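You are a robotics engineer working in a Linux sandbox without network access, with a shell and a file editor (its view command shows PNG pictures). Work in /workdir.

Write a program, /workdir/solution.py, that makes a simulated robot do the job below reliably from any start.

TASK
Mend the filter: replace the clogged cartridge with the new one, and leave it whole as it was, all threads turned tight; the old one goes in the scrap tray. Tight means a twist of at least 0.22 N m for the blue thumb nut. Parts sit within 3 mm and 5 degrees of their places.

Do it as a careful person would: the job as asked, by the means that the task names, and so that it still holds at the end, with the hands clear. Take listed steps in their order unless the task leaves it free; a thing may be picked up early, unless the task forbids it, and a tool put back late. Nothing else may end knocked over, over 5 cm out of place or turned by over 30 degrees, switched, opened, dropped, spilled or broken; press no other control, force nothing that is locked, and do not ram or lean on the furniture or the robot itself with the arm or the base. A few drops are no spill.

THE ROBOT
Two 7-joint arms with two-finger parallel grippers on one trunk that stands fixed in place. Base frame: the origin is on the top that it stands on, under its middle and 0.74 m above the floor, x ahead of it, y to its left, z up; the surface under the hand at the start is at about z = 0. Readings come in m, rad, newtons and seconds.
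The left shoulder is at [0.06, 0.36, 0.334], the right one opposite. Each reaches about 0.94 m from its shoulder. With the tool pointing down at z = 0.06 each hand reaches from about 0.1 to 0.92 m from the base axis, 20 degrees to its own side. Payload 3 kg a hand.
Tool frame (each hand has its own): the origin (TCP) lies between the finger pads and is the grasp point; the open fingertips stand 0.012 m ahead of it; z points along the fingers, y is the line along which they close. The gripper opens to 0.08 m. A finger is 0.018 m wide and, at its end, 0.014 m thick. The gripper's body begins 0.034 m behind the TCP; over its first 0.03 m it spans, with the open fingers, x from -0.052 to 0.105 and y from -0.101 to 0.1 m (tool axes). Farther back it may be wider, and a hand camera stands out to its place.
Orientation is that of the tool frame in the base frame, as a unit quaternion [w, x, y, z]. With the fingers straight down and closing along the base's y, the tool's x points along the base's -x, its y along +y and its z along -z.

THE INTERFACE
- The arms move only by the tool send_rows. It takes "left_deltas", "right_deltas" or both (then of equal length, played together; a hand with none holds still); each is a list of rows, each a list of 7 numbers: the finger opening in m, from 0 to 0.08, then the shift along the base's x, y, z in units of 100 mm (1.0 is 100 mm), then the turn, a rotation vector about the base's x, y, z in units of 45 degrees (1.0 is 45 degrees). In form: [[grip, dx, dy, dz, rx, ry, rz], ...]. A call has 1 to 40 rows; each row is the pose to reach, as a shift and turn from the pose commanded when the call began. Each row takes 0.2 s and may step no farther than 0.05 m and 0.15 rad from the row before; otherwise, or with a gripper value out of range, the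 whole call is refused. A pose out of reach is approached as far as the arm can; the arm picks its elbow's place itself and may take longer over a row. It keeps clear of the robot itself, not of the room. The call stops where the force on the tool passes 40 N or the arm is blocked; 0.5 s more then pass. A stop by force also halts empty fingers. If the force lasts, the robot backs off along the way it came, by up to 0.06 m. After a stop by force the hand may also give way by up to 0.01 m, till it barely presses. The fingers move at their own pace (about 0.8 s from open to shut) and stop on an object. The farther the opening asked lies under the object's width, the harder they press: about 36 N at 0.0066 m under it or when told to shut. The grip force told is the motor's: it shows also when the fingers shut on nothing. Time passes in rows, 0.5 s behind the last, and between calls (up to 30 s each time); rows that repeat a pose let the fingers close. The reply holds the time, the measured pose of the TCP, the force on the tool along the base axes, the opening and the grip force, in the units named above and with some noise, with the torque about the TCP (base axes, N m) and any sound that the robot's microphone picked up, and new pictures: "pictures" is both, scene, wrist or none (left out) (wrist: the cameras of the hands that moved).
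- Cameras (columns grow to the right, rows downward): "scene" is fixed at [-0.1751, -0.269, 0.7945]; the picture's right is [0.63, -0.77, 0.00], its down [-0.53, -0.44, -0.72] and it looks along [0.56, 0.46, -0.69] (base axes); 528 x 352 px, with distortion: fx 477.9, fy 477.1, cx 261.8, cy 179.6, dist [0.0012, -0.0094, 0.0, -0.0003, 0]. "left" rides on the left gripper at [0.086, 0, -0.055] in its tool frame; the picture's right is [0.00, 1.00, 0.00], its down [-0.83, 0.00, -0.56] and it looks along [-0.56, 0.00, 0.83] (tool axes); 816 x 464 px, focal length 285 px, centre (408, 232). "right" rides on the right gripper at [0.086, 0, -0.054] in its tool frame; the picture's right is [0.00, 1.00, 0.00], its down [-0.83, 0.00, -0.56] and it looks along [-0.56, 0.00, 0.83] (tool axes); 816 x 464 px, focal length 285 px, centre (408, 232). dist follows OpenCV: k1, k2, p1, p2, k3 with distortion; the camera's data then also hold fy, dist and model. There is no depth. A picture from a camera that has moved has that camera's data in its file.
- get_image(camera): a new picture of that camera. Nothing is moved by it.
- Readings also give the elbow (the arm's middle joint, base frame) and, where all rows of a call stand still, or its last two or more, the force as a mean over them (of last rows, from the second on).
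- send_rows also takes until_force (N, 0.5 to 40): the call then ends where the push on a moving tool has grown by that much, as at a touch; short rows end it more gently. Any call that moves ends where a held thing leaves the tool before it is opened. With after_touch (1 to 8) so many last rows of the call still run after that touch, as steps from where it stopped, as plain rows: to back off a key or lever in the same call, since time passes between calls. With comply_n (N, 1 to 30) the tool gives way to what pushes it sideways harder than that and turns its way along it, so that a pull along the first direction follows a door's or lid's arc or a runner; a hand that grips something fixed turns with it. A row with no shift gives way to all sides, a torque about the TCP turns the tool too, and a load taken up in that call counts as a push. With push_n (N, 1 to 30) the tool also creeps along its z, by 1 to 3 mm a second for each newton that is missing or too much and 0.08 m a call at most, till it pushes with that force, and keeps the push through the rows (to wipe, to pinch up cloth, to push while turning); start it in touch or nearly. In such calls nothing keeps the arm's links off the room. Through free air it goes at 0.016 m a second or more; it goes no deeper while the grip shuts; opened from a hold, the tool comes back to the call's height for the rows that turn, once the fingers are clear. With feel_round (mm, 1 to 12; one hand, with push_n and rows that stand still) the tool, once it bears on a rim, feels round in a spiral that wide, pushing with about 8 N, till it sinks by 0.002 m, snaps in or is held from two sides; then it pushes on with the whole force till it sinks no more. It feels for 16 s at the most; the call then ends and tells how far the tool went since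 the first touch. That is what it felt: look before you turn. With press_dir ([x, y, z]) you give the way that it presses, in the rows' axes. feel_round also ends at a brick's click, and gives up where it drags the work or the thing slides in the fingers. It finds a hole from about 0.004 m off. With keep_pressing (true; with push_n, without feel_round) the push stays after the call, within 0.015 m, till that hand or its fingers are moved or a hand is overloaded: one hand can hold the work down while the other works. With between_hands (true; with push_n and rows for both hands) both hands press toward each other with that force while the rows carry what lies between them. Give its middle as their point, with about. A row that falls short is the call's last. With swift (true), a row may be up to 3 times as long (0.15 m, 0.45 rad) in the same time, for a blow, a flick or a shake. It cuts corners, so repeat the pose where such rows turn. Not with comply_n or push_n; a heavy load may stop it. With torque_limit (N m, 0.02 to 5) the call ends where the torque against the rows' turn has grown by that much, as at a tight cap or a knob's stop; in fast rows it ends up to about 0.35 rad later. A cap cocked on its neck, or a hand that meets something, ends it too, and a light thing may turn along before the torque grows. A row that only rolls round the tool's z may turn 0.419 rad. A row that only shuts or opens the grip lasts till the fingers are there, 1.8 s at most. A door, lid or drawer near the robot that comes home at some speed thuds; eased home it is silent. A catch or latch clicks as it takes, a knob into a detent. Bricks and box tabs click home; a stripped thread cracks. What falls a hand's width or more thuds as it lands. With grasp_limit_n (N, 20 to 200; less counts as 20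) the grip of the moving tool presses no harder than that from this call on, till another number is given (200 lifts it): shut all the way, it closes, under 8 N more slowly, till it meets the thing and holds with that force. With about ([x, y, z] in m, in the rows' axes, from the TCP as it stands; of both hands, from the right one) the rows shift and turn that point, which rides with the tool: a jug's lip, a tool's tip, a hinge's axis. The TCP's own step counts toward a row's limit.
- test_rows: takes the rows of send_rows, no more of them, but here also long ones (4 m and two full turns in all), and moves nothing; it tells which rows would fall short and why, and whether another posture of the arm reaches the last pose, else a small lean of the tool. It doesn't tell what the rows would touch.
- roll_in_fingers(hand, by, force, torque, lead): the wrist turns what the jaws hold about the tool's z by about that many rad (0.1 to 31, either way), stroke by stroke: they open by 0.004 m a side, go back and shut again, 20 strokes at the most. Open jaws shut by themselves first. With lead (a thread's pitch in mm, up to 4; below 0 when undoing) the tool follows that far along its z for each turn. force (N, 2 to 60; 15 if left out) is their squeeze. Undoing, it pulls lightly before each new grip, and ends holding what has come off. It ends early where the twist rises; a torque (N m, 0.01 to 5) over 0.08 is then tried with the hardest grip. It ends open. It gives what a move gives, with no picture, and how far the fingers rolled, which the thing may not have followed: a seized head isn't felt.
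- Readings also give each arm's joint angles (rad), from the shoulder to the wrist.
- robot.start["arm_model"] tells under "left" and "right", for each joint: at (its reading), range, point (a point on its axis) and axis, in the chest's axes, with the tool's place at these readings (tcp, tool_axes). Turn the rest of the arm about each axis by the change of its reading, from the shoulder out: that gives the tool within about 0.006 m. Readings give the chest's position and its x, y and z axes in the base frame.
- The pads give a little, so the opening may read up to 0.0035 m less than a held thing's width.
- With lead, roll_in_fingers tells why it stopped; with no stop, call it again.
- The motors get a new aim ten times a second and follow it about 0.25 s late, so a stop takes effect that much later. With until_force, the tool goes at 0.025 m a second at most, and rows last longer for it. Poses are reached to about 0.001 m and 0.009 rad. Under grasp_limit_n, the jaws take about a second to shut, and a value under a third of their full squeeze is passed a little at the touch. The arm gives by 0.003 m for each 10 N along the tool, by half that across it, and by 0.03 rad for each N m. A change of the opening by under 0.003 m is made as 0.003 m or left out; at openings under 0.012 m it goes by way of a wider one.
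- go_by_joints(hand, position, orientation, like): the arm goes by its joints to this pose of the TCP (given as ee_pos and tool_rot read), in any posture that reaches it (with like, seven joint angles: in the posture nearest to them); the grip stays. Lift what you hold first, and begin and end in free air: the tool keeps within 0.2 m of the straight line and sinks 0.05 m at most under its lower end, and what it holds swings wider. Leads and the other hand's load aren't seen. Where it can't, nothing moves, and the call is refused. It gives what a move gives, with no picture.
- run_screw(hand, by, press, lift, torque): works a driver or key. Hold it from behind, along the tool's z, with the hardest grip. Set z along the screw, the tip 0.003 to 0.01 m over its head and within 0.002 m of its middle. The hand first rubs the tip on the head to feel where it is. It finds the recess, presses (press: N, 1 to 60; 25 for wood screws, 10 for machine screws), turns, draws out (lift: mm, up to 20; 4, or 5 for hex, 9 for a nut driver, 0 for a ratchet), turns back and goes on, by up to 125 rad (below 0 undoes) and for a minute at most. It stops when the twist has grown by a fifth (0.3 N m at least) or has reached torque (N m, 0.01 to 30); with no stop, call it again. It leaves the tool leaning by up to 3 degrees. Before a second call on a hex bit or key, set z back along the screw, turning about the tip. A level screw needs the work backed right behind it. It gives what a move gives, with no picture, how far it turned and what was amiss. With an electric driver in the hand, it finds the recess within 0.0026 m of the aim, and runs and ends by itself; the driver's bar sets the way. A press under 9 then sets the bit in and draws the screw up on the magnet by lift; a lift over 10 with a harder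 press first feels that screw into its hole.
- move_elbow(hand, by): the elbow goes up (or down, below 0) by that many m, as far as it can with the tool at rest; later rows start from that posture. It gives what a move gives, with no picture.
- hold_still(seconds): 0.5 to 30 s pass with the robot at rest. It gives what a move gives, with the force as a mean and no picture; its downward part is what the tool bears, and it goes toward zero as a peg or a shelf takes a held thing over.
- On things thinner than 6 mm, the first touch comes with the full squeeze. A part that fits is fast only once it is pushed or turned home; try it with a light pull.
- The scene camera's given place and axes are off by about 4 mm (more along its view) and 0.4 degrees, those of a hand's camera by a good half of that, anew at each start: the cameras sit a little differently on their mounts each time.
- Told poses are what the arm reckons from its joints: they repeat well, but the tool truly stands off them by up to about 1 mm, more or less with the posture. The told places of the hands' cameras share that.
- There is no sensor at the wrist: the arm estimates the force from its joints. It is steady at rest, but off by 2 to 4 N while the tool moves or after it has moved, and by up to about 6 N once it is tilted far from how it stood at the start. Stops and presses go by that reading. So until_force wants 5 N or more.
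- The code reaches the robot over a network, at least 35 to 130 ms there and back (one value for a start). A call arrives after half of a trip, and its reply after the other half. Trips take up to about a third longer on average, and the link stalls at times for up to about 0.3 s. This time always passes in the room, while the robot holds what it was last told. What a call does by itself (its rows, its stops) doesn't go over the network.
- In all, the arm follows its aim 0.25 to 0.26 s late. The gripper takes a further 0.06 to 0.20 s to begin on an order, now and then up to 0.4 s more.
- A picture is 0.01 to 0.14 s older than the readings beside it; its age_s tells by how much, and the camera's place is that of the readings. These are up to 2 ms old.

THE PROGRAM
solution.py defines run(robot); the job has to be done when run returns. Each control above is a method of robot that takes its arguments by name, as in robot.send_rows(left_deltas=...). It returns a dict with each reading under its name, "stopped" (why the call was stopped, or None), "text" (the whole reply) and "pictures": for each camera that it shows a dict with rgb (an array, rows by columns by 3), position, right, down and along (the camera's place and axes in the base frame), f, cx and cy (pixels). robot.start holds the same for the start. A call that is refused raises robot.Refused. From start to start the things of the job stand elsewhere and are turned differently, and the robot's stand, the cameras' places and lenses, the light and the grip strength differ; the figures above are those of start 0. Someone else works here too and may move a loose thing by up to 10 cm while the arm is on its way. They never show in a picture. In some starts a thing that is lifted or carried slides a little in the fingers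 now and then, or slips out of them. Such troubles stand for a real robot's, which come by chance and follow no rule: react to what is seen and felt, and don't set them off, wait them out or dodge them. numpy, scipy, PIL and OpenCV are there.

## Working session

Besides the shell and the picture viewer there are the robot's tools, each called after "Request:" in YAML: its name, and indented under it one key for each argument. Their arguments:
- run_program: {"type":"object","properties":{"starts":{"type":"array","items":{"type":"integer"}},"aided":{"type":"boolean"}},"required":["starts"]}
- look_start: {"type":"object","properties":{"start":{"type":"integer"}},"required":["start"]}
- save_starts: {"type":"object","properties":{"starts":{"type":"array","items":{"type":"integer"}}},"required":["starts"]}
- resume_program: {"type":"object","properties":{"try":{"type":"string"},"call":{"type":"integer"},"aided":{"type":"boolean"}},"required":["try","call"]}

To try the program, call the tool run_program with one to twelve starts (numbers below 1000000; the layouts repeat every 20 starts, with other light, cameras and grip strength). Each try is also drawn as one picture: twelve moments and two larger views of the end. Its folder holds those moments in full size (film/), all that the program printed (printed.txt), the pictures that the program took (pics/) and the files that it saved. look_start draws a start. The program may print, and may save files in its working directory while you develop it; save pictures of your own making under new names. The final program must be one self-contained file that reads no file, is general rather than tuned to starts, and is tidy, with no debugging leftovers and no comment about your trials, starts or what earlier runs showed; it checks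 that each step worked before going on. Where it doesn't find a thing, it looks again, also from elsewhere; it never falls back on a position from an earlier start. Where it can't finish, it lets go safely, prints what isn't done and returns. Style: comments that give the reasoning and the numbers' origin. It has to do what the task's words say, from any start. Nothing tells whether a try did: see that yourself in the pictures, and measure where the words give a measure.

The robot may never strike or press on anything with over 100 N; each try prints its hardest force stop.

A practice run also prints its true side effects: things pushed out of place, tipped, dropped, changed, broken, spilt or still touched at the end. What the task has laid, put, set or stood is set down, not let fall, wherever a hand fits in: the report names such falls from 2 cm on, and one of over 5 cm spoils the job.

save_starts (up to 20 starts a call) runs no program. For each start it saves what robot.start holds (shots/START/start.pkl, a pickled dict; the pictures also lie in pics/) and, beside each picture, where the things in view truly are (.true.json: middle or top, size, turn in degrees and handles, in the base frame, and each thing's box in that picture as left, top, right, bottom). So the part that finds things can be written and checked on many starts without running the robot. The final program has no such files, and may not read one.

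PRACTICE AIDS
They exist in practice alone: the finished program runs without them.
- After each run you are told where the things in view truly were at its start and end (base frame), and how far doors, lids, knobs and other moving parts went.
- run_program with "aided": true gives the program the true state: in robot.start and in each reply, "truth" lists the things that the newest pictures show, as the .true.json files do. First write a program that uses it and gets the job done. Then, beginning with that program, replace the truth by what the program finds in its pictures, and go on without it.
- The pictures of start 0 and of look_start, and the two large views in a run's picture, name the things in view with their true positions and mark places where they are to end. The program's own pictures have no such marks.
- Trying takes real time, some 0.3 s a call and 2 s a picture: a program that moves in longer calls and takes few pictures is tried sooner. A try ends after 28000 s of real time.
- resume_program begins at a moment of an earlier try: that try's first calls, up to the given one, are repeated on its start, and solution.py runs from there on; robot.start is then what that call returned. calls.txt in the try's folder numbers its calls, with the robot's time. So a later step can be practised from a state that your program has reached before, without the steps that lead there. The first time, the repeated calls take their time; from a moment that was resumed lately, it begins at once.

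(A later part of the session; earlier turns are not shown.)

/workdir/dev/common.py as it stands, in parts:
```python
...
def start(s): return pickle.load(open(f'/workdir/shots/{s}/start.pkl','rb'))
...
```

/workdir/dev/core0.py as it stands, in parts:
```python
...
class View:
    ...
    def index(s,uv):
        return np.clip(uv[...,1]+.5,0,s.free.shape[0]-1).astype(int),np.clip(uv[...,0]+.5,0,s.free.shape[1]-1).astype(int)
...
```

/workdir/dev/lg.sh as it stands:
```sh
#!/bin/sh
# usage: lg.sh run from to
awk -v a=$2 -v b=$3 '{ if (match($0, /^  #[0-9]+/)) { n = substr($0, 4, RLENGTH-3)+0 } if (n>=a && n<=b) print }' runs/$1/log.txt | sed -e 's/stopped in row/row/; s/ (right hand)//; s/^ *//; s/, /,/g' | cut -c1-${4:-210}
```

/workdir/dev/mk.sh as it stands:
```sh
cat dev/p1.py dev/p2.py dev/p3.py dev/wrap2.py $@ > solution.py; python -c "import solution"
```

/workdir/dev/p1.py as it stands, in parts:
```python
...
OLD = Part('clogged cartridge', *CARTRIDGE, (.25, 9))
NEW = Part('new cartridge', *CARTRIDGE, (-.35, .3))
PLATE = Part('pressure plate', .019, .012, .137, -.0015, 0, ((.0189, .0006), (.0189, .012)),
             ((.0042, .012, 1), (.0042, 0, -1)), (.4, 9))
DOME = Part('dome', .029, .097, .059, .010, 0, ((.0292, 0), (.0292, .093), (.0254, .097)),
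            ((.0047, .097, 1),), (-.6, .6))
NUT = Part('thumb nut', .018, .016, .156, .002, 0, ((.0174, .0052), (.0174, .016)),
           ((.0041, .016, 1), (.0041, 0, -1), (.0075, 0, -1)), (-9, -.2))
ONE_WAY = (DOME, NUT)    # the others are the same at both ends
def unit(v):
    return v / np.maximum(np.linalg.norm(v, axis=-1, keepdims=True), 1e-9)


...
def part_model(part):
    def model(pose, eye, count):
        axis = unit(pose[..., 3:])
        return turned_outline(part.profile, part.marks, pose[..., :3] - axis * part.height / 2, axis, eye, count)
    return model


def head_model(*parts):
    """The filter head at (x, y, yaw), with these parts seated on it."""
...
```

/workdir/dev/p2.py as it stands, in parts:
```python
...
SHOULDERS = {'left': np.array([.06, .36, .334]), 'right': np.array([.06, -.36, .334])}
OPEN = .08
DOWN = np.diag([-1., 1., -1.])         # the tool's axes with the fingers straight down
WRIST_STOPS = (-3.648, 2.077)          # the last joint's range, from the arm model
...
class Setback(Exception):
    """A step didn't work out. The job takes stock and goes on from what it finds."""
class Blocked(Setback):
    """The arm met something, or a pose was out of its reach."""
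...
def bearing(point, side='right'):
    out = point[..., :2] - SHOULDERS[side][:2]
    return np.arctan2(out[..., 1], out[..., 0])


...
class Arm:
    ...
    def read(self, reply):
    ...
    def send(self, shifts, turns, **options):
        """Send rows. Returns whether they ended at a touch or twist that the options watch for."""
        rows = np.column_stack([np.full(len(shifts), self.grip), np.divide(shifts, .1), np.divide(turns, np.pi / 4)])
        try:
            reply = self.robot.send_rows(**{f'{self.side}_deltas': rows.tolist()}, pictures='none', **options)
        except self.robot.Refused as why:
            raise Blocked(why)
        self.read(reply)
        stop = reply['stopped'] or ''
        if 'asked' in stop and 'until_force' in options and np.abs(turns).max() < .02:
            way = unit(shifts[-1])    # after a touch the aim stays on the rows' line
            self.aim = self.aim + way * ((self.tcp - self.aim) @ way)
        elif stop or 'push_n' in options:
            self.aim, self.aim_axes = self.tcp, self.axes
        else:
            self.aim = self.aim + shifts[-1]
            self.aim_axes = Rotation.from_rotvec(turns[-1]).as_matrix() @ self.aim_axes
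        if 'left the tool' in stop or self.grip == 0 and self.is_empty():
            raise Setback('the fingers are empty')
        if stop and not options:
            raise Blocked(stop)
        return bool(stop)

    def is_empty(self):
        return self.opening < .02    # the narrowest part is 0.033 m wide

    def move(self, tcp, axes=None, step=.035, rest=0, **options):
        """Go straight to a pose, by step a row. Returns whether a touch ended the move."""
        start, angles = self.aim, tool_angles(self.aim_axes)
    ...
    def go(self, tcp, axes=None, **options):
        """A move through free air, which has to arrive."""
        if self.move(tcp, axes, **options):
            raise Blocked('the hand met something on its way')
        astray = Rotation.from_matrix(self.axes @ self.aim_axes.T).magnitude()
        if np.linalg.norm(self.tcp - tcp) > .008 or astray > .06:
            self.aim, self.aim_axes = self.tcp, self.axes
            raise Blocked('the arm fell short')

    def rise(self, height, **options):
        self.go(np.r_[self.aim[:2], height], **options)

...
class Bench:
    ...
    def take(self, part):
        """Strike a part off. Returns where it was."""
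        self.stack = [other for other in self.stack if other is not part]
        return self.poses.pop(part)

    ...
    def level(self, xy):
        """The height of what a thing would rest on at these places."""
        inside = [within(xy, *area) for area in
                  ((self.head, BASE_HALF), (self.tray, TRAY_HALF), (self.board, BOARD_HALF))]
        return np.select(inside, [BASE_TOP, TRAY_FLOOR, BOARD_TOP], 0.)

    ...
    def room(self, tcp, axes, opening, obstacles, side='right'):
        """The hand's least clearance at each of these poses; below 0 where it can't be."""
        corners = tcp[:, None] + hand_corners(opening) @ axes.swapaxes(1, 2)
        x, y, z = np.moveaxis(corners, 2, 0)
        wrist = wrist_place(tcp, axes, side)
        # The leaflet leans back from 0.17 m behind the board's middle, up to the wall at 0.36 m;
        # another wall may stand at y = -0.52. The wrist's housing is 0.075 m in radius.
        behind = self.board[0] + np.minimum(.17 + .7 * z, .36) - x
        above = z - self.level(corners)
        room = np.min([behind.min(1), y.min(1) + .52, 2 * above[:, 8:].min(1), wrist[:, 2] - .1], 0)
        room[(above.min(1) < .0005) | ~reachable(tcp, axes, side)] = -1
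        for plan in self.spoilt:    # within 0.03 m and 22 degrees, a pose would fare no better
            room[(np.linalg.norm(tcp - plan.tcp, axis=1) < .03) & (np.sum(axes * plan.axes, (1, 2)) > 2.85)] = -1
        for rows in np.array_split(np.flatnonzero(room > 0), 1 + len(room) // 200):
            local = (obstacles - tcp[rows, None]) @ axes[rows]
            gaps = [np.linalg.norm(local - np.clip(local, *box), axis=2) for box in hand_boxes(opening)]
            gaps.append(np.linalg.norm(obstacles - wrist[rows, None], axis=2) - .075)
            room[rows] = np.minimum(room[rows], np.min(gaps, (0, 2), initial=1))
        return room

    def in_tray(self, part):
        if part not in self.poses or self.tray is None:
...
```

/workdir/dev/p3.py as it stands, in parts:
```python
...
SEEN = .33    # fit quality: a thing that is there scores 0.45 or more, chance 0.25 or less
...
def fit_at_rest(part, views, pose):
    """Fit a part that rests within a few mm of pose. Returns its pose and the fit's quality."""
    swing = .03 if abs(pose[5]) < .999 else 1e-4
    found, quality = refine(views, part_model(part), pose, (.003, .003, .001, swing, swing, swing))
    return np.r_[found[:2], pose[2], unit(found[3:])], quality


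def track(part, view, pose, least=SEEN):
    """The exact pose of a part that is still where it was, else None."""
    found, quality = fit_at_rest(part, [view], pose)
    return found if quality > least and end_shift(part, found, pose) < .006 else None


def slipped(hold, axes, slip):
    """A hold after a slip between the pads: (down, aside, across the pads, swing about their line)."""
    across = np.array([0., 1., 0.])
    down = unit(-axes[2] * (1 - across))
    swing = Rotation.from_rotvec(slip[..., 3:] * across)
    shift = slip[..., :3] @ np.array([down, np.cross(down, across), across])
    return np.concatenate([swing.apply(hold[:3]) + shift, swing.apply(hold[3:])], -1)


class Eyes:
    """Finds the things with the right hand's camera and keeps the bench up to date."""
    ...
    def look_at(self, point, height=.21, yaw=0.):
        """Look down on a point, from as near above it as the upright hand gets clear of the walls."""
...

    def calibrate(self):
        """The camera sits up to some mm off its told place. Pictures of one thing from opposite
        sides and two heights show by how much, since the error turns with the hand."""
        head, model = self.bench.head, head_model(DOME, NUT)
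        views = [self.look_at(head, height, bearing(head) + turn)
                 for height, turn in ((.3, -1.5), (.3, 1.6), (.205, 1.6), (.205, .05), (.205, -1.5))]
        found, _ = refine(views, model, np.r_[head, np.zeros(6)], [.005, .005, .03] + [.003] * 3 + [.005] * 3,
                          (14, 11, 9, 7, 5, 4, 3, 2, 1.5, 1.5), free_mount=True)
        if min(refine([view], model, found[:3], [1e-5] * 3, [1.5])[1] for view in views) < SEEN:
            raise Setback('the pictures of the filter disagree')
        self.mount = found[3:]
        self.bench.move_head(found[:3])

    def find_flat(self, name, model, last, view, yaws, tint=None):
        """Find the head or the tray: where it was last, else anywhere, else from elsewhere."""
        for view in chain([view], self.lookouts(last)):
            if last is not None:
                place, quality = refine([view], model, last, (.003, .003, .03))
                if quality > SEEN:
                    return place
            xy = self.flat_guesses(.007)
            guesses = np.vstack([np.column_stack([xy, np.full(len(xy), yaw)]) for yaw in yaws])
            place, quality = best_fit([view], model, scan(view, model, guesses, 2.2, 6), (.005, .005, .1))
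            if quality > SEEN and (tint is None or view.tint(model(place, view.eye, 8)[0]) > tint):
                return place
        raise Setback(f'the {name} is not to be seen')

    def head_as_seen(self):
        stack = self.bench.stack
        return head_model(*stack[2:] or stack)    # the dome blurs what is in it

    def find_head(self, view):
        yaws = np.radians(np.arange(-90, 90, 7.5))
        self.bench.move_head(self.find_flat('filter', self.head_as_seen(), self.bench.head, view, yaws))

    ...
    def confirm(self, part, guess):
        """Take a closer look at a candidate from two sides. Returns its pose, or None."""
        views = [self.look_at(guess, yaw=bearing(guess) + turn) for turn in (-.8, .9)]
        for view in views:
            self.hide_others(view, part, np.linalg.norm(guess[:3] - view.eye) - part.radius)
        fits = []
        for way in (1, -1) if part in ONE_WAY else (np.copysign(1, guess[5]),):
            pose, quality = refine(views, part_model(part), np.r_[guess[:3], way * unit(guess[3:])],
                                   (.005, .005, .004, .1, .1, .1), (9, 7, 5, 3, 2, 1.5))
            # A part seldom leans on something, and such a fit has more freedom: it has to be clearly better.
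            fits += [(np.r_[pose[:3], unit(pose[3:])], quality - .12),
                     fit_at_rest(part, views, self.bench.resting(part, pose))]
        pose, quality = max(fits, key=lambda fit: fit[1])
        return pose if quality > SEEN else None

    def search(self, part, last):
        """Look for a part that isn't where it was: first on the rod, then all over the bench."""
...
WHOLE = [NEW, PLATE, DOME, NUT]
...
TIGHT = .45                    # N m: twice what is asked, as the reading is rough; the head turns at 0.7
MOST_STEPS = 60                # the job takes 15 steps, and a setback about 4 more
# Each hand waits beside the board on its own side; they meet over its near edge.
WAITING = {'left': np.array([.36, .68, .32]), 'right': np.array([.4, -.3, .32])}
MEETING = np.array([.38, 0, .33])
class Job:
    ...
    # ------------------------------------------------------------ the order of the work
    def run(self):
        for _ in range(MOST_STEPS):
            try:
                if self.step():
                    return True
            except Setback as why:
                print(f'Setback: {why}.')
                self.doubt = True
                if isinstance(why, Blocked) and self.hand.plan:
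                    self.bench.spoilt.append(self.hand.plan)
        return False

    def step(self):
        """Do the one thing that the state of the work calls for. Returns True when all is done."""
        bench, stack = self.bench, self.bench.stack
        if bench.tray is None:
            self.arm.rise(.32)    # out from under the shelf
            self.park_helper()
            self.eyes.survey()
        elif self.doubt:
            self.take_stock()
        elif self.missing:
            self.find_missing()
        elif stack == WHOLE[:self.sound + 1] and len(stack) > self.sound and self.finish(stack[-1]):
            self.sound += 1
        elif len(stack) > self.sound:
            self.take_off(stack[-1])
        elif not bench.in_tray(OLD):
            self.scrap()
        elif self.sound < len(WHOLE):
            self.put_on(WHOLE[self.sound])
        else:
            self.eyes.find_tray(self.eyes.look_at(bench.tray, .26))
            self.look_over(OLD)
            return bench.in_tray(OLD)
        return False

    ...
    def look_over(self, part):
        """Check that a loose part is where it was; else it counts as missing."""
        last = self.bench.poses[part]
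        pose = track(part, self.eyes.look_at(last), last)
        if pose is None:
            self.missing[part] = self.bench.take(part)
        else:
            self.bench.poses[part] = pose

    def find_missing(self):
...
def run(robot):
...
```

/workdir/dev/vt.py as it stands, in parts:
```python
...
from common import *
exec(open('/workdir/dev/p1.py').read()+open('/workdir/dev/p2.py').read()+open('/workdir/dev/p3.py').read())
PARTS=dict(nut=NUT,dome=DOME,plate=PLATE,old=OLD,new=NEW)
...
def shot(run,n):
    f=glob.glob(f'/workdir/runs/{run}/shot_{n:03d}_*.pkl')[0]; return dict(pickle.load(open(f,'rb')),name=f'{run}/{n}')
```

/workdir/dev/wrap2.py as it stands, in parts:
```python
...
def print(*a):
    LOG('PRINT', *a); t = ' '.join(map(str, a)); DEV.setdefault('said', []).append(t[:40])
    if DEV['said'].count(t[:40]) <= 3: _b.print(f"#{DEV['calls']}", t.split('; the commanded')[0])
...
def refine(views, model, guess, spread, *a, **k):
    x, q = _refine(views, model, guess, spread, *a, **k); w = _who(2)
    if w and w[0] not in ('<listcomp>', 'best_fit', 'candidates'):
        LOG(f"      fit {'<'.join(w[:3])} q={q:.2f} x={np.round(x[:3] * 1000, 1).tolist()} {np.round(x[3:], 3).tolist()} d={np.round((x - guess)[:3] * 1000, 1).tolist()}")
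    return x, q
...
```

```bash
cd /workdir && grep -h 'roll<\|jaws<unscrew\|jaws<screw' runs/016_start3/log.txt | sed -e 's/F=\[[^]]*\]//' | cut -c1-130 | sed -n '3,12p;40,48p'; python - <<'E'
import re
p='dev/p2.py'; s=open(p).read()
old=s[s.index("        stop = reply['stopped'] or ''"):s.index("    def is_empty(self):")]
new='''        stop = reply['stopped'] or ''
        if 'asked' in stop and 'until_force' in options and np.abs(turns).max() < .02:
            way = unit(shifts[-1])    # after a touch the aim stays on the rows' line
            self.aim = self.aim + way * ((self.tcp - self.aim) @ way)
        elif stop or 'push_n' in options:
            self.aim, self.aim_axes = self.tcp, self.axes
        else:
            self.aim = self.aim + shifts[-1]
            self.aim_axes = Rotation.from_rotvec(turns[-1]).as_matrix() @ self.aim_axes
        astray = Rotation.from_matrix(self.axes @ self.aim_axes.T).magnitude()
        if np.linalg.norm(self.tcp - self.aim) > .008 or astray > .06:
            self.aim, self.aim_axes = self.tcp, self.axes
            raise Blocked('the arm fell short')
        if 'left the tool' in stop or self.grip == 0 and self.is_empty():
            raise Setback('the fingers are empty')
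        if stop and not options:
            raise Blocked(stop)
        return bool(stop)

'''
s=s.replace(old,new)
old=s[s.index("            raise Blocked('the hand met something on its way')"):s.index("    def rise(self, height")]
s=s.replace(old,"            raise Blocked('the hand met something on its way')\n\n")
old=s[s.index("        # The leaflet leans back"):s.index("        room[(above.min(1) < .0005)")]
new='''        above = z - self.level(corners)
        limits = [
            # The leaflet leans back from 0.17 m behind the board's middle, up to the wall at 0.36 m.
            (self.board[0] + np.minimum(.17 + .7 * z, .36) - x).min(1),
            y.min(1) - RIGHTMOST[side],
            2 * above[:, 8:].min(1),
            # The wrist's housing is 0.075 m in radius. The robot keeps its middle 0.1 m from
            # the trunk's axis and 0.21 m from the other shoulder.
            wrist[:, 2] - .1,
            np.hypot(*wrist[:, :2].T) - .13,
            np.hypot(*(wrist - SHOULDERS[side] * [1, -1, 1])[:, :2].T) - .215]
        room = np.min(limits, 0)
'''
s=s.replace(old,new)
s=s.replace('''OPEN = .08
''','''RIGHTMOST = {'left': -.22, 'right': -.52}    # the right hand waits beyond the one, a wall stands at the other
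OPEN = .08
''')
open(p,'w').write(s)

p='dev/p3.py'; s=open(p).read()
s=s.replace('''def slipped(hold, axes, slip):''','''def right_way_round(part, views, pose):
    """A part's outline is much the same from either end. What tells them apart is its last mark:
    the dome's hole, the nut's collar. That scores over 0.5 where it is, and under 0.1 where it isn't."""
    if part not in ONE_WAY:
        return pose

    def mark(pose, eye, count):
        return [column[-(count // 3):] for column in part_model(part)(pose, eye, count)]

    def evidence(pose):
        normal = part.marks[-1][2] * pose[3:]
        face = pose[:3] + normal * part.height / 2
        facing = [view for view in views if unit(view.eye - face) @ normal > .3]
        return refine(facing, mark, pose, [.001] * 3 + [.01] * 3, (2, 1.5))[1] if facing else .25

    return max(pose, fit_at_rest(part, views, pose * [1, 1, 1, -1, -1, -1])[0], key=evidence)


def slipped(hold, axes, slip):''')
old=s[s.index("        views = [self.look_at(guess, yaw=bearing(guess) + turn) for turn in (-.8, .9)]"):s.index("        for view in views:\n            self.hide_others")]
new='''        views = [self.look_at(guess, yaw=bearing(guess) + turn) for turn in (-.8, .9)]
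        if part in ONE_WAY and abs(guess[5]) < .6:    # it lies: look at both its ends too
            ways = unit(guess[3:5]), -unit(guess[3:5])
            views += [self.look_at(guess[:2] - .08 * way, yaw=np.arctan2(way[1], way[0])) for way in ways]
'''
s=s.replace(old,new)
s=s.replace('''        return pose if quality > SEEN else None

    def search''','''        return right_way_round(part, views, pose) if quality > SEEN else None

    def search''')
s=s.replace('''        pose = track(part, self.eyes.look_at(last), last)
        if pose is None:
            self.missing[part] = self.bench.take(part)
        else:
            self.bench.poses[part] = pose
''','''        view = self.eyes.look_at(last)
        pose = track(part, view, last)
        if pose is None:
            self.missing[part] = self.bench.take(part)
        else:
            self.bench.poses[part] = right_way_round(part, [view], pose)
''')
s=s.replace("""'right': np.array([.4, -.3, .32])}""","""'right': np.array([.36, -.39, .32])}""")
s=s.replace('''MOST_STEPS = 60                # the job takes 15 steps, and a setback about 4 more
''','''MOST_STEPS = 80                # the job takes 15 steps, and a setback about 4 more
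MOST_BLOCKS = 8                # an arm that is blocked again and again had better stop
''')
old=s[s.index("    def run(self):"):s.index("    def step(self):")]
new='''    def run(self):
        blocks = 0
        for _ in range(MOST_STEPS):
            try:
                if self.step():
                    return True
            except Setback as why:
                print(f'Setback: {why}.')
                self.doubt = True
                if isinstance(why, Blocked):
                    self.bench.spoilt += [hand.plan for hand in (self.hand, self.helper) if hand.plan]
                    blocks += 1
                    if blocks == MOST_BLOCKS:
                        break
        return False

'''
s=s.replace(old,new)
open(p,'w').write(s)
E
python dev/t1.py; sed -n 60,75p runs/014_start9/calls.txt; sh dev/lg.sh 014_start9 64 76 200 | grep -v '^fit\|^best'; sh dev/lg.sh 011_start10 160 172 200 | grep -v '^fit\|^best'
```

```text
  #34 t=59/89 r roll<unscrew<take_off p=[406.3, 194.3, 171.3]  Tz=0.0 w=0.0342 q4=1.77 q7=-3.06
  #35 t=60/91 r jaws<unscrew<take_off p=[406.2, 194.4, 171.3]  Tz=-0.04 w=0.0464 q4=1.77 q7=-3.06
  #36 t=64/93 r roll<unscrew<take_off p=[406.2, 194.1, 171.0]  Tz=-0.03 w=0.0464 q4=1.80 q7=1.79
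  #37 t=65/97 r jaws<unscrew<take_off p=[406.5, 194.1, 171.1]  Tz=-0.09 w=0.035 q4=1.80 q7=1.78
  #38 t=68/107 r roll<unscrew<take_off p=[406.1, 193.9, 172.2]  Tz=-0.12 w=0.035 q4=1.77 q7=-3.07 || nut=[0.406, 0.194, 0.166] til
  #39 t=69/109 r jaws<unscrew<take_off p=[406.1, 193.9, 172.2]  Tz=-0.13 w=0.046 q4=1.77 q7=-3.07
  #40 t=72/111 r roll<unscrew<take_off p=[406.2, 194.1, 172.3]  Tz=-0.04 w=0.046 q4=1.80 q7=1.79
  #41 t=74/113 r jaws<unscrew<take_off p=[406.9, 193.4, 172.5]  Tz=0.0 w=0.0327 q4=1.80 q7=1.79
  #42 t=77/124 r roll<unscrew<take_off p=[405.8, 193.4, 173.5]  Tz=-0.04 w=0.0327 q4=1.77 q7=-3.08
  #43 t=78/126 r jaws<unscrew<take_off p=[406.9, 194.0, 173.4]  Tz=-0.1 w=0.0456 q4=1.77 q7=-3.08
  #254 t=438/731 r roll<screw_down<finish p=[406.3, 193.9, 175.7]  Tz=0.09 w=0.046 q4=1.77 q7=-2.98
  #255 t=440/735 r jaws<screw_down<finish p=[406.2, 194.0, 175.6]  Tz=0.05 w=0.035 q4=1.77 q7=-2.97
  #256 t=443/749 r roll<screw_down<finish p=[406.2, 194.0, 174.5]  Tz=-0.01 w=0.035 q4=1.79 q7=1.90
  #257 t=444/751 r jaws<screw_down<finish p=[406.2, 194.0, 174.4]  Tz=-0.01 w=0.046 q4=1.79 q7=1.90
  #258 t=447/753 r roll<screw_down<finish p=[405.9, 193.7, 174.6]  Tz=-0.04 w=0.046 q4=1.78 q7=-2.99
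  #259 t=448/757 r jaws<screw_down<finish p=[406.0, 193.6, 174.4]  Tz=-0.04 w=0.0338 q4=1.78 q7=-2.99
  #260 t=452/772 r roll<screw_down<finish p=[406.4, 193.8, 173.2]  Tz=-0.06 w=0.0327 q4=1.79 q7=1.89 || nut=[0.406, 0.194, 0.167] 
  #261 t=452/774 r jaws<screw_down<finish p=[406.5, 193.8, 173.2]  Tz=-0.09 w=0.046 q4=1.79 q7=1.89
  #262 t=456/777 r roll<screw_down<finish p=[406.1, 193.7, 173.4]  Tz=0.02 w=0.046 q4=1.78 q7=-2.99
0 [0.29 0.21] (0.23,0.07 30/0) 0/0(0.38,0.07 15/0) 0/0(0.23,-0.03 -15/0) 0/38(0.33,0.46 -120/38) | -30/38>0[28] 0/0>0[58] 15/0>0[54] 30/0>0[77] 2.5
1 [0.4  0.08] (0.27,0.08 0/0) 0/0(0.41,-0.09 0/0) 0/0(0.27,-0.03 0/0) 0/38(0.36,0.28 -15/38) | -45/38>0[56] 0/0>0[74] 0/0>0[69] 0/0>0[93] 2.4
2 [ 0.33 -0.08] (0.27,0.10 45/0) 0/0(0.35,0.08 0/0) 0/0(0.45,-0.11 -180/0) 0/38(0.36,0.22 15/38) | 0/38>0[47] -180/0>0[74] 0/0>0[69] 45/0>0[93] 2.2
3 [0.41 0.19] (0.28,0.16 0/0) 0/0(0.42,0.05 0/0) 0/0(0.30,0.05 0/0) 0/38(0.37,0.40 -120/38) | -30/38>0[44] 0/0>0[74] 0/0>0[69] 0/0>0[93] 3.0
4 [0.31 0.07] (0.43,0.06 -180/0) 0/0(0.44,0.14 15/0) 0/0(0.45,-0.05 -15/0) 0/38(0.36,0.27 -165/38) | 0/38>0[50] -15/0>0[74] 15/0>0[69] -180/0>0[93] 2.4
5 [0.37 0.02] (0.33,-0.17 0/0) 0/0(0.28,0.09 0/0) 0/0(0.41,-0.10 105/0) 0/38(0.37,0.20 0/38) | 0/38>0[55] 105/0>0[63] -15/0>0[69] 0/0>0[93] 1.9
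6 [0.39 0.  ] (0.27,-0.00 0/0) 0/0(0.40,-0.15 0/0) 0/0(0.28,-0.11 0/0) 0/38(0.35,0.21 0/38) | -30/38>0[54] 0/0>0[74] 0/0>0[69] 0/0>0[93] 1.9
7 [0.34 0.01] (0.28,-0.08 45/0) 0/0(0.46,0.08 -135/0) 0/0(0.36,-0.14 75/0) 0/38(0.37,0.20 105/38) | 0/38>0[32] 60/0>0[74] -135/0>0[69] 45/0>0[93] 2.5
8 [0.37 0.02] (0.27,0.08 -15/0) 0/0(0.42,-0.13 0/0) 0/0(0.26,0.15 60/0) 0/38(0.35,0.28 0/38) | -60/38>0[34] 60/0>0[74] 0/0>0[69] -15/0>0[93] 2.0
9 [0.32 0.07] (0.28,-0.08 45/0) 0/0(0.45,0.16 15/0) 0/0(0.31,-0.15 -30/0) 0/38(0.36,0.28 -150/38) | 0/38>0[49] -30/0>0[74] 15/0>0[69] 45/0>0[93] 2.8
10 [0.33 0.05] (0.47,-0.04 -15/0) 0/0(0.29,-0.09 -15/0) 0/0(0.43,0.03 165/0) 0/38(0.37,0.27 0/38) | -15/38>0[56] 165/0>0[74] -15/0>0[69] -15/0>0[93] 2.3
11 [0.31 0.01] (0.43,-0.14 -45/0) 0/0(0.46,0.05 15/0) 0/0(0.31,-0.15 105/0) 0/38(0.37,0.20 15/38) | 0/38>0[56] 75/0>0[74] 15/0>0[69] -30/0>0[93] 2.3
12 [ 0.38 -0.08] (0.27,0.01 -15/0) 0/0(0.45,0.06 0/0) 0/0(0.28,-0.11 15/0) 0/38(0.36,0.19 30/38) | 0/38>0[32] 15/0>0[74] 0/0>0[69] -15/0>0[93] 1.7
13 [ 0.33 -0.11] (0.39,-0.31 15/0) 0/0(0.38,0.04 0/0) 0/0(0.27,0.03 -15/0) 0/38(0.35,0.18 30/38) | 0/38>0[34] -15/0>0[74] 0/0>0[69] 15/0>0[93] 2.2
14 [ 0.35 -0.02] (0.44,-0.09 165/0) 0/0(0.33,-0.18 0/0) 0/0(0.28,0.12 0/0) 0/38(0.37,0.22 0/38) | 0/38>0[56] 0/0>0[74] 0/0>0[69] 165/0>0[93] 2.0
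15 [ 0.35 -0.06] (0.26,0.03 -15/0) 0/0(0.44,0.09 0/0) 0/0(0.26,0.11 45/0) 0/38(0.36,0.22 105/38) | 0/38>0[38] 45/0>0[74] 0/0>0[69] -15/0>0[93] 1.7
16 [0.36 0.14] (0.23,0.13 -15/0) 0/0(0.24,0.05 0/0) 0/0(0.36,-0.10 135/0) 0/38(0.33,0.42 -120/38) | -15/38>0[56] 15/0>0[74] 0/0>0[69] -15/0>0[93] 2.4
17 [0.4  0.07] (0.28,0.07 0/0) 0/0(0.41,-0.08 0/0) 0/0(0.29,-0.05 0/0) 0/38(0.35,0.30 -15/38) | -15/38>0[49] 0/0>0[74] 0/0>0[69] 0/0>0[93] 2.7
18 [0.36 0.08] (0.26,-0.04 30/0) 0/0(0.41,-0.12 0/0) 0/0(0.28,-0.11 -30/0) 0/38(0.37,0.28 -15/38) | -60/38>0[56] -30/0>0[74] 0/0>0[69] 30/0>0[93] 2.4
19 [0.33 0.  ] (0.35,-0.20 0/0) 0/0(0.40,0.14 -15/0) 0/0(0.27,0.16 0/0) 0/38(0.36,0.28 -165/38) | 0/38>0[26] 0/0>0[74] -15/0>0[69] 0/0>0[93] 2.3
60 119.1 s send_rows
61 120.1 s send_rows
62 123.3 s send_rows
63 124.8 s send_rows
64 128.1 s send_rows
65 129.1 s send_rows
66 130.5 s send_rows
67 131.3 s send_rows
68 135.7 s send_rows
69 139.8 s send_rows
70 139.8 s get_image
71 144.6 s send_rows
72 145.6 s send_rows
73 147.4 s send_rows
74 149.2 s send_rows
75 149.3 s get_image
#64 t=128/258 r roll<unscrew<take_off p=[319.9,74.1,177.8] F=[-0.3,0.8,1.4] Tz=0.17 w=0.0349 q4=2.37 q7=-3.37 || nut=[0.32,0.073,0.172] tilt 0 yaw 160.0
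#65 t=129/260 r go<rise<unscrew<take_off p=[319.9,73.8,181.2] F=[-1.4,1.3,0.2] Tz=0.2 w=0.0349 q4=2.37 q7=-3.38 || nut=[0.32,0.073,0.176] tilt 0 yaw 159.0
#66 t=130/262 r go<rise<lift<unscrew p=[320.0,74.2,191.3] F=[-0.6,1.1,0.1] Tz=0.17 w=0.0349 q4=2.36 q7=-3.39 || nut=[0.32,0.073,0.186] tilt 0 yaw 159.0
#67 t=131/263 r go<rise<lift<unscrew p=[320.1,73.7,202.9] F=[-0.2,0.4,-0.3] Tz=0.2 w=0.0349 q4=2.36 q7=-3.40 || nut=[0.32,0.073,0.197] tilt 0 yaw 159.0
#68 t=136/270 r go<travel<set_down<take_off p=[301.6,-8.2,201.9] F=[-0.9,0.5,-0.4] Tz=0.14 w=0.0349 q4=2.62 q7=-1.56 || nut=[0.301,-0.008,0.196] tilt 1 yaw 43.0
#69 t=140/277 r go<travel<set_down<take_off p=[284.4,-85.8,202.3] F=[-1.3,1.2,-0.1] Tz=0.1 w=0.0349 q4=2.83 q7=0.09 || nut=[0.284,-0.086,0.197] tilt 0 yaw -67.0
#70 shot 12 check_hold<set_down<take_off
#71 t=145/284 r go<lower<set_down<take_off p=[283.5,-85.2,99.6] F=[-1.9,-0.4,-0.9] Tz=0.02 w=0.0128 q4=2.87 q7=0.33 row 21: the held thing left the tool || nut=[0.336,-0.096,0.018] tilt 178 yaw -144.0
PRINT Setback: row 21: the held thing left the tool; the commanded pose is now the measured one.
#72 t=146/286 r jaws<take_stock p=[283.6,-85.1,99.7] F=[-1.8,-0.4,-0.9] Tz=0.02 w=0.0301 q4=2.87 q7=0.33 || nut=[0.336,-0.096,0.017] tilt 180 yaw -145.0
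#73 t=147/287 r go<rise<travel<look_at p=[282.9,-85.0,201.6] F=[-0.8,1.2,-0.8] Tz=0.04 w=0.0301 q4=2.83 q7=0.09
#74 t=149/288 r go<travel<look_at<take_stock p=[319.7,74.5,260.4] F=[-0.7,-0.8,-0.5] Tz=0.09 w=0.08 q4=2.31 q7=0.99
#75 shot 13 look_at<take_stock
#76 t=152/291 r go<travel<look_at<take_stock p=[360.6,287.1,259.9] F=[-1.4,0.3,-0.1] Tz=0.12 w=0.08 q4=1.40 q7=1.39awk: fatal: cannot open file `runs/011_start10/log.txt' for reading: No such file or directory
```

```bash
cd /workdir && python - <<'E'
import sys; sys.path.insert(0,'/workdir/dev')
from vt import *
s=shot('011_start10',48); print({k:(t['centre'],t['tilt']) for k,t in s['truth'].items()}, s['r']['right_ee_pos'], s['r']['right_gripper_width'])
E
sed -n 164,172p runs/011_start10/calls.txt
cat > dev/x_resume.py <<'E'


# ---- resume helper (development only): the state of the work is taken from the truth once ----
import inspect as _ins, textwrap as _tw
_src = _tw.dedent(open(__file__).read().split('    def calibrate(self):')[1].split('    def find_flat')[0])
exec('def _cal(self):\n' + _tw.indent(_src, '    ').replace('head_model(DOME, NUT)', 'self.head_as_seen()'))
Eyes.calibrate = _cal
_init3 = Job.__init__
def _init4(self, robot):
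    _init3(self, robot)
    self.bench.stack = list(RESUME_STACK)
    self.sound = sum(a is b for a, b in zip(RESUME_STACK, WHOLE))
    self.missing = {p: None for p in (NEW, OLD, PLATE, NUT, DOME) if p not in RESUME_STACK}
Job.__init__ = _init4
E
echo 'RESUME_STACK = [OLD, PLATE, DOME]' > dev/x_a.py; sh dev/mk.sh dev/x_resume.py dev/x_a.py
```

```text
{'head': ([0.326, 0.05, 0.092], 0), 'new': ([0.326, 0.051, 0.098], 0), 'plate': ([0.327, 0.05, 0.143], 0), 'dome': ([0.413, -0.086, 0.038], 90), 'nut': ([0.476, -0.044, 0.017], 0), 'old': ([0.373, 0.267, 0.052], 0), 'tray': ([0.373, 0.266, 0.024], 0), 'board': ([0.375, 0.041, 0.005], 0)} [0.3414, -0.0629, 0.2761] 0.0
164 229.0 s get_image
165 230.7 s send_rows
166 230.8 s get_image
167 232.7 s send_rows
168 235.3 s hold_still
169 235.4 s get_image
170 236.2 s send_rows
171 236.3 s get_image
172 239.7 s send_rows
```

```bash
cd /workdir && sed -i 's/head, model = self.bench.head, head_model(DOME, NUT)/head, model = self.bench.head, self.head_as_seen()/' dev/p3.py && cat > dev/x_resume.py <<'E'


# ---- resume helper (development only) ----
_STATES = {145: [OLD, PLATE, DOME], 235: [NEW, PLATE]}
_init3 = Job.__init__
def _init4(self, robot):
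    _init3(self, robot)
    stack = _STATES[min(_STATES, key=lambda t: abs(t - robot.start['t']))]
    self.bench.stack = list(stack)
    self.sound = sum(a is b for a, b in zip(stack, WHOLE)) if stack[:1] == [NEW] else 0
    self.missing = {p: None for p in (NEW, OLD, PLATE, NUT, DOME) if p not in stack}
Job.__init__ = _init4
E
sh dev/mk.sh dev/x_resume.py
```

```text
(no output)
```

Request:
resume_program:
  try: "011_start10"
  call: 168
  aided: true

```text
start 10: the program ran to its end; ended at 668 s after 256 calls; force stops 0; side effects: none; picture: runs/017_start10/film.png
truly, at the start (base frame, m): filter head middle [0.326, 0.05, 0.092], turned -92.0 degrees; new cartridge middle [0.341, -0.168, 0.048], turned 109.0 degrees; pressure plate middle [0.326, 0.05, 0.143], turned -92.0 degrees; filter dome middle [0.326, 0.05, 0.108], turned -92.0 degrees; blue thumb nut middle [0.326, 0.05, 0.164], turned -92.0 degrees; clogged cartridge middle [0.326, 0.05, 0.098], turned -92.0 degrees; scrap tray top [0.373, 0.266, 0.013], turned 90.0 degrees; filter leaflet middle [0.633, -0.173, 0.133], turned -92.0 degrees; scrap tray middle [0.373, 0.266, 0.024], turned -90.0 degrees; filter board middle [0.374, 0.041, 0.005], turned -90.0 degrees
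truly, at the end (base frame, m): filter head middle [0.326, 0.05, 0.092], turned -92.0 degrees; new cartridge middle [0.326, 0.05, 0.098], turned 105.0 degrees; pressure plate middle [0.327, 0.049, 0.143], turned -92.0 degrees; filter dome middle [0.327, 0.05, 0.107], turned -35.0 degrees; blue thumb nut middle [0.326, 0.05, 0.164], turned -138.0 degrees; clogged cartridge middle [0.373, 0.267, 0.052], turned -91.0 degrees; scrap tray top [0.373, 0.266, 0.013], turned 90.0 degrees; scrap tray middle [0.373, 0.266, 0.024], turned -90.0 degrees; folded orange t-shirt middle [0.351, 0.74, 0.031], turned -89.0 degrees; folded orange t-shirt middle [0.361, 0.744, 0.01], turned -91.0 degrees; filter board middle [0.375, 0.041, 0.005], turned -90.0 degrees; black peg middle [0.607, 0.69, 0.008], turned -82.0 degrees; teal peg middle [0.607, 0.755, 0.008], turned -96.0 degrees; peg tin middle [0.606, 0.85, 0.028], turned 90.0 degrees
#44 Looking from where the hand got to: the arm fell short.
#52 Looking from where the hand got to: the arm fell short.
#132 Setback: the fingers are empty.
#247 The thumb nut is tight, at about 0.54 N m.
#256 The filter is mended, and the clogged cartridge is in the tray.
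t=668 real=1032 calls=256
```

Request:
resume_program:
  try: "014_start9"
  call: 71
  aided: true

```text
start 9: the program ran to its end; ended at 576 s after 265 calls; force stops 0; side effects: none; picture: runs/018_start9/film.png
truly, at the start (base frame, m): filter head middle [0.32, 0.072, 0.092], turned -78.0 degrees; new cartridge middle [0.39, -0.228, 0.048], turned -117.0 degrees; pressure plate middle [0.32, 0.072, 0.143], turned -78.0 degrees; filter dome middle [0.32, 0.072, 0.108], turned -78.0 degrees; blue thumb nut middle [0.32, 0.072, 0.164], turned -78.0 degrees; clogged cartridge middle [0.32, 0.072, 0.098], turned -78.0 degrees; scrap tray top [0.362, 0.285, 0.013], turned 93.0 degrees; filter leaflet middle [0.636, -0.18, 0.133], turned -90.0 degrees; scrap tray middle [0.362, 0.285, 0.024], turned -87.0 degrees; filter board middle [0.373, 0.06, 0.005], turned -87.0 degrees
truly, at the end (base frame, m): filter head middle [0.32, 0.073, 0.092], turned -78.0 degrees; new cartridge middle [0.32, 0.074, 0.098], turned -113.0 degrees; pressure plate middle [0.321, 0.073, 0.143], turned 130.0 degrees; filter dome middle [0.319, 0.073, 0.108], turned -79.0 degrees; blue thumb nut middle [0.309, -0.083, 0.017], turned 146.0 degrees; clogged cartridge middle [0.36, 0.285, 0.052], turned 134.0 degrees; filter board middle [0.373, 0.061, 0.005], turned -87.0 degrees; filter leaflet middle [0.636, -0.18, 0.133], turned -90.0 degrees
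#58 Setback: the fingers are empty.
#206 Setback: the thumb nut is no longer where it was.
#249 Setback: the arm fell short.
#251 Setback: the arm fell short.
#253 Setback: the arm fell short.
#265 Not done: fitting the thumb nut
t=576 real=662 calls=265
```

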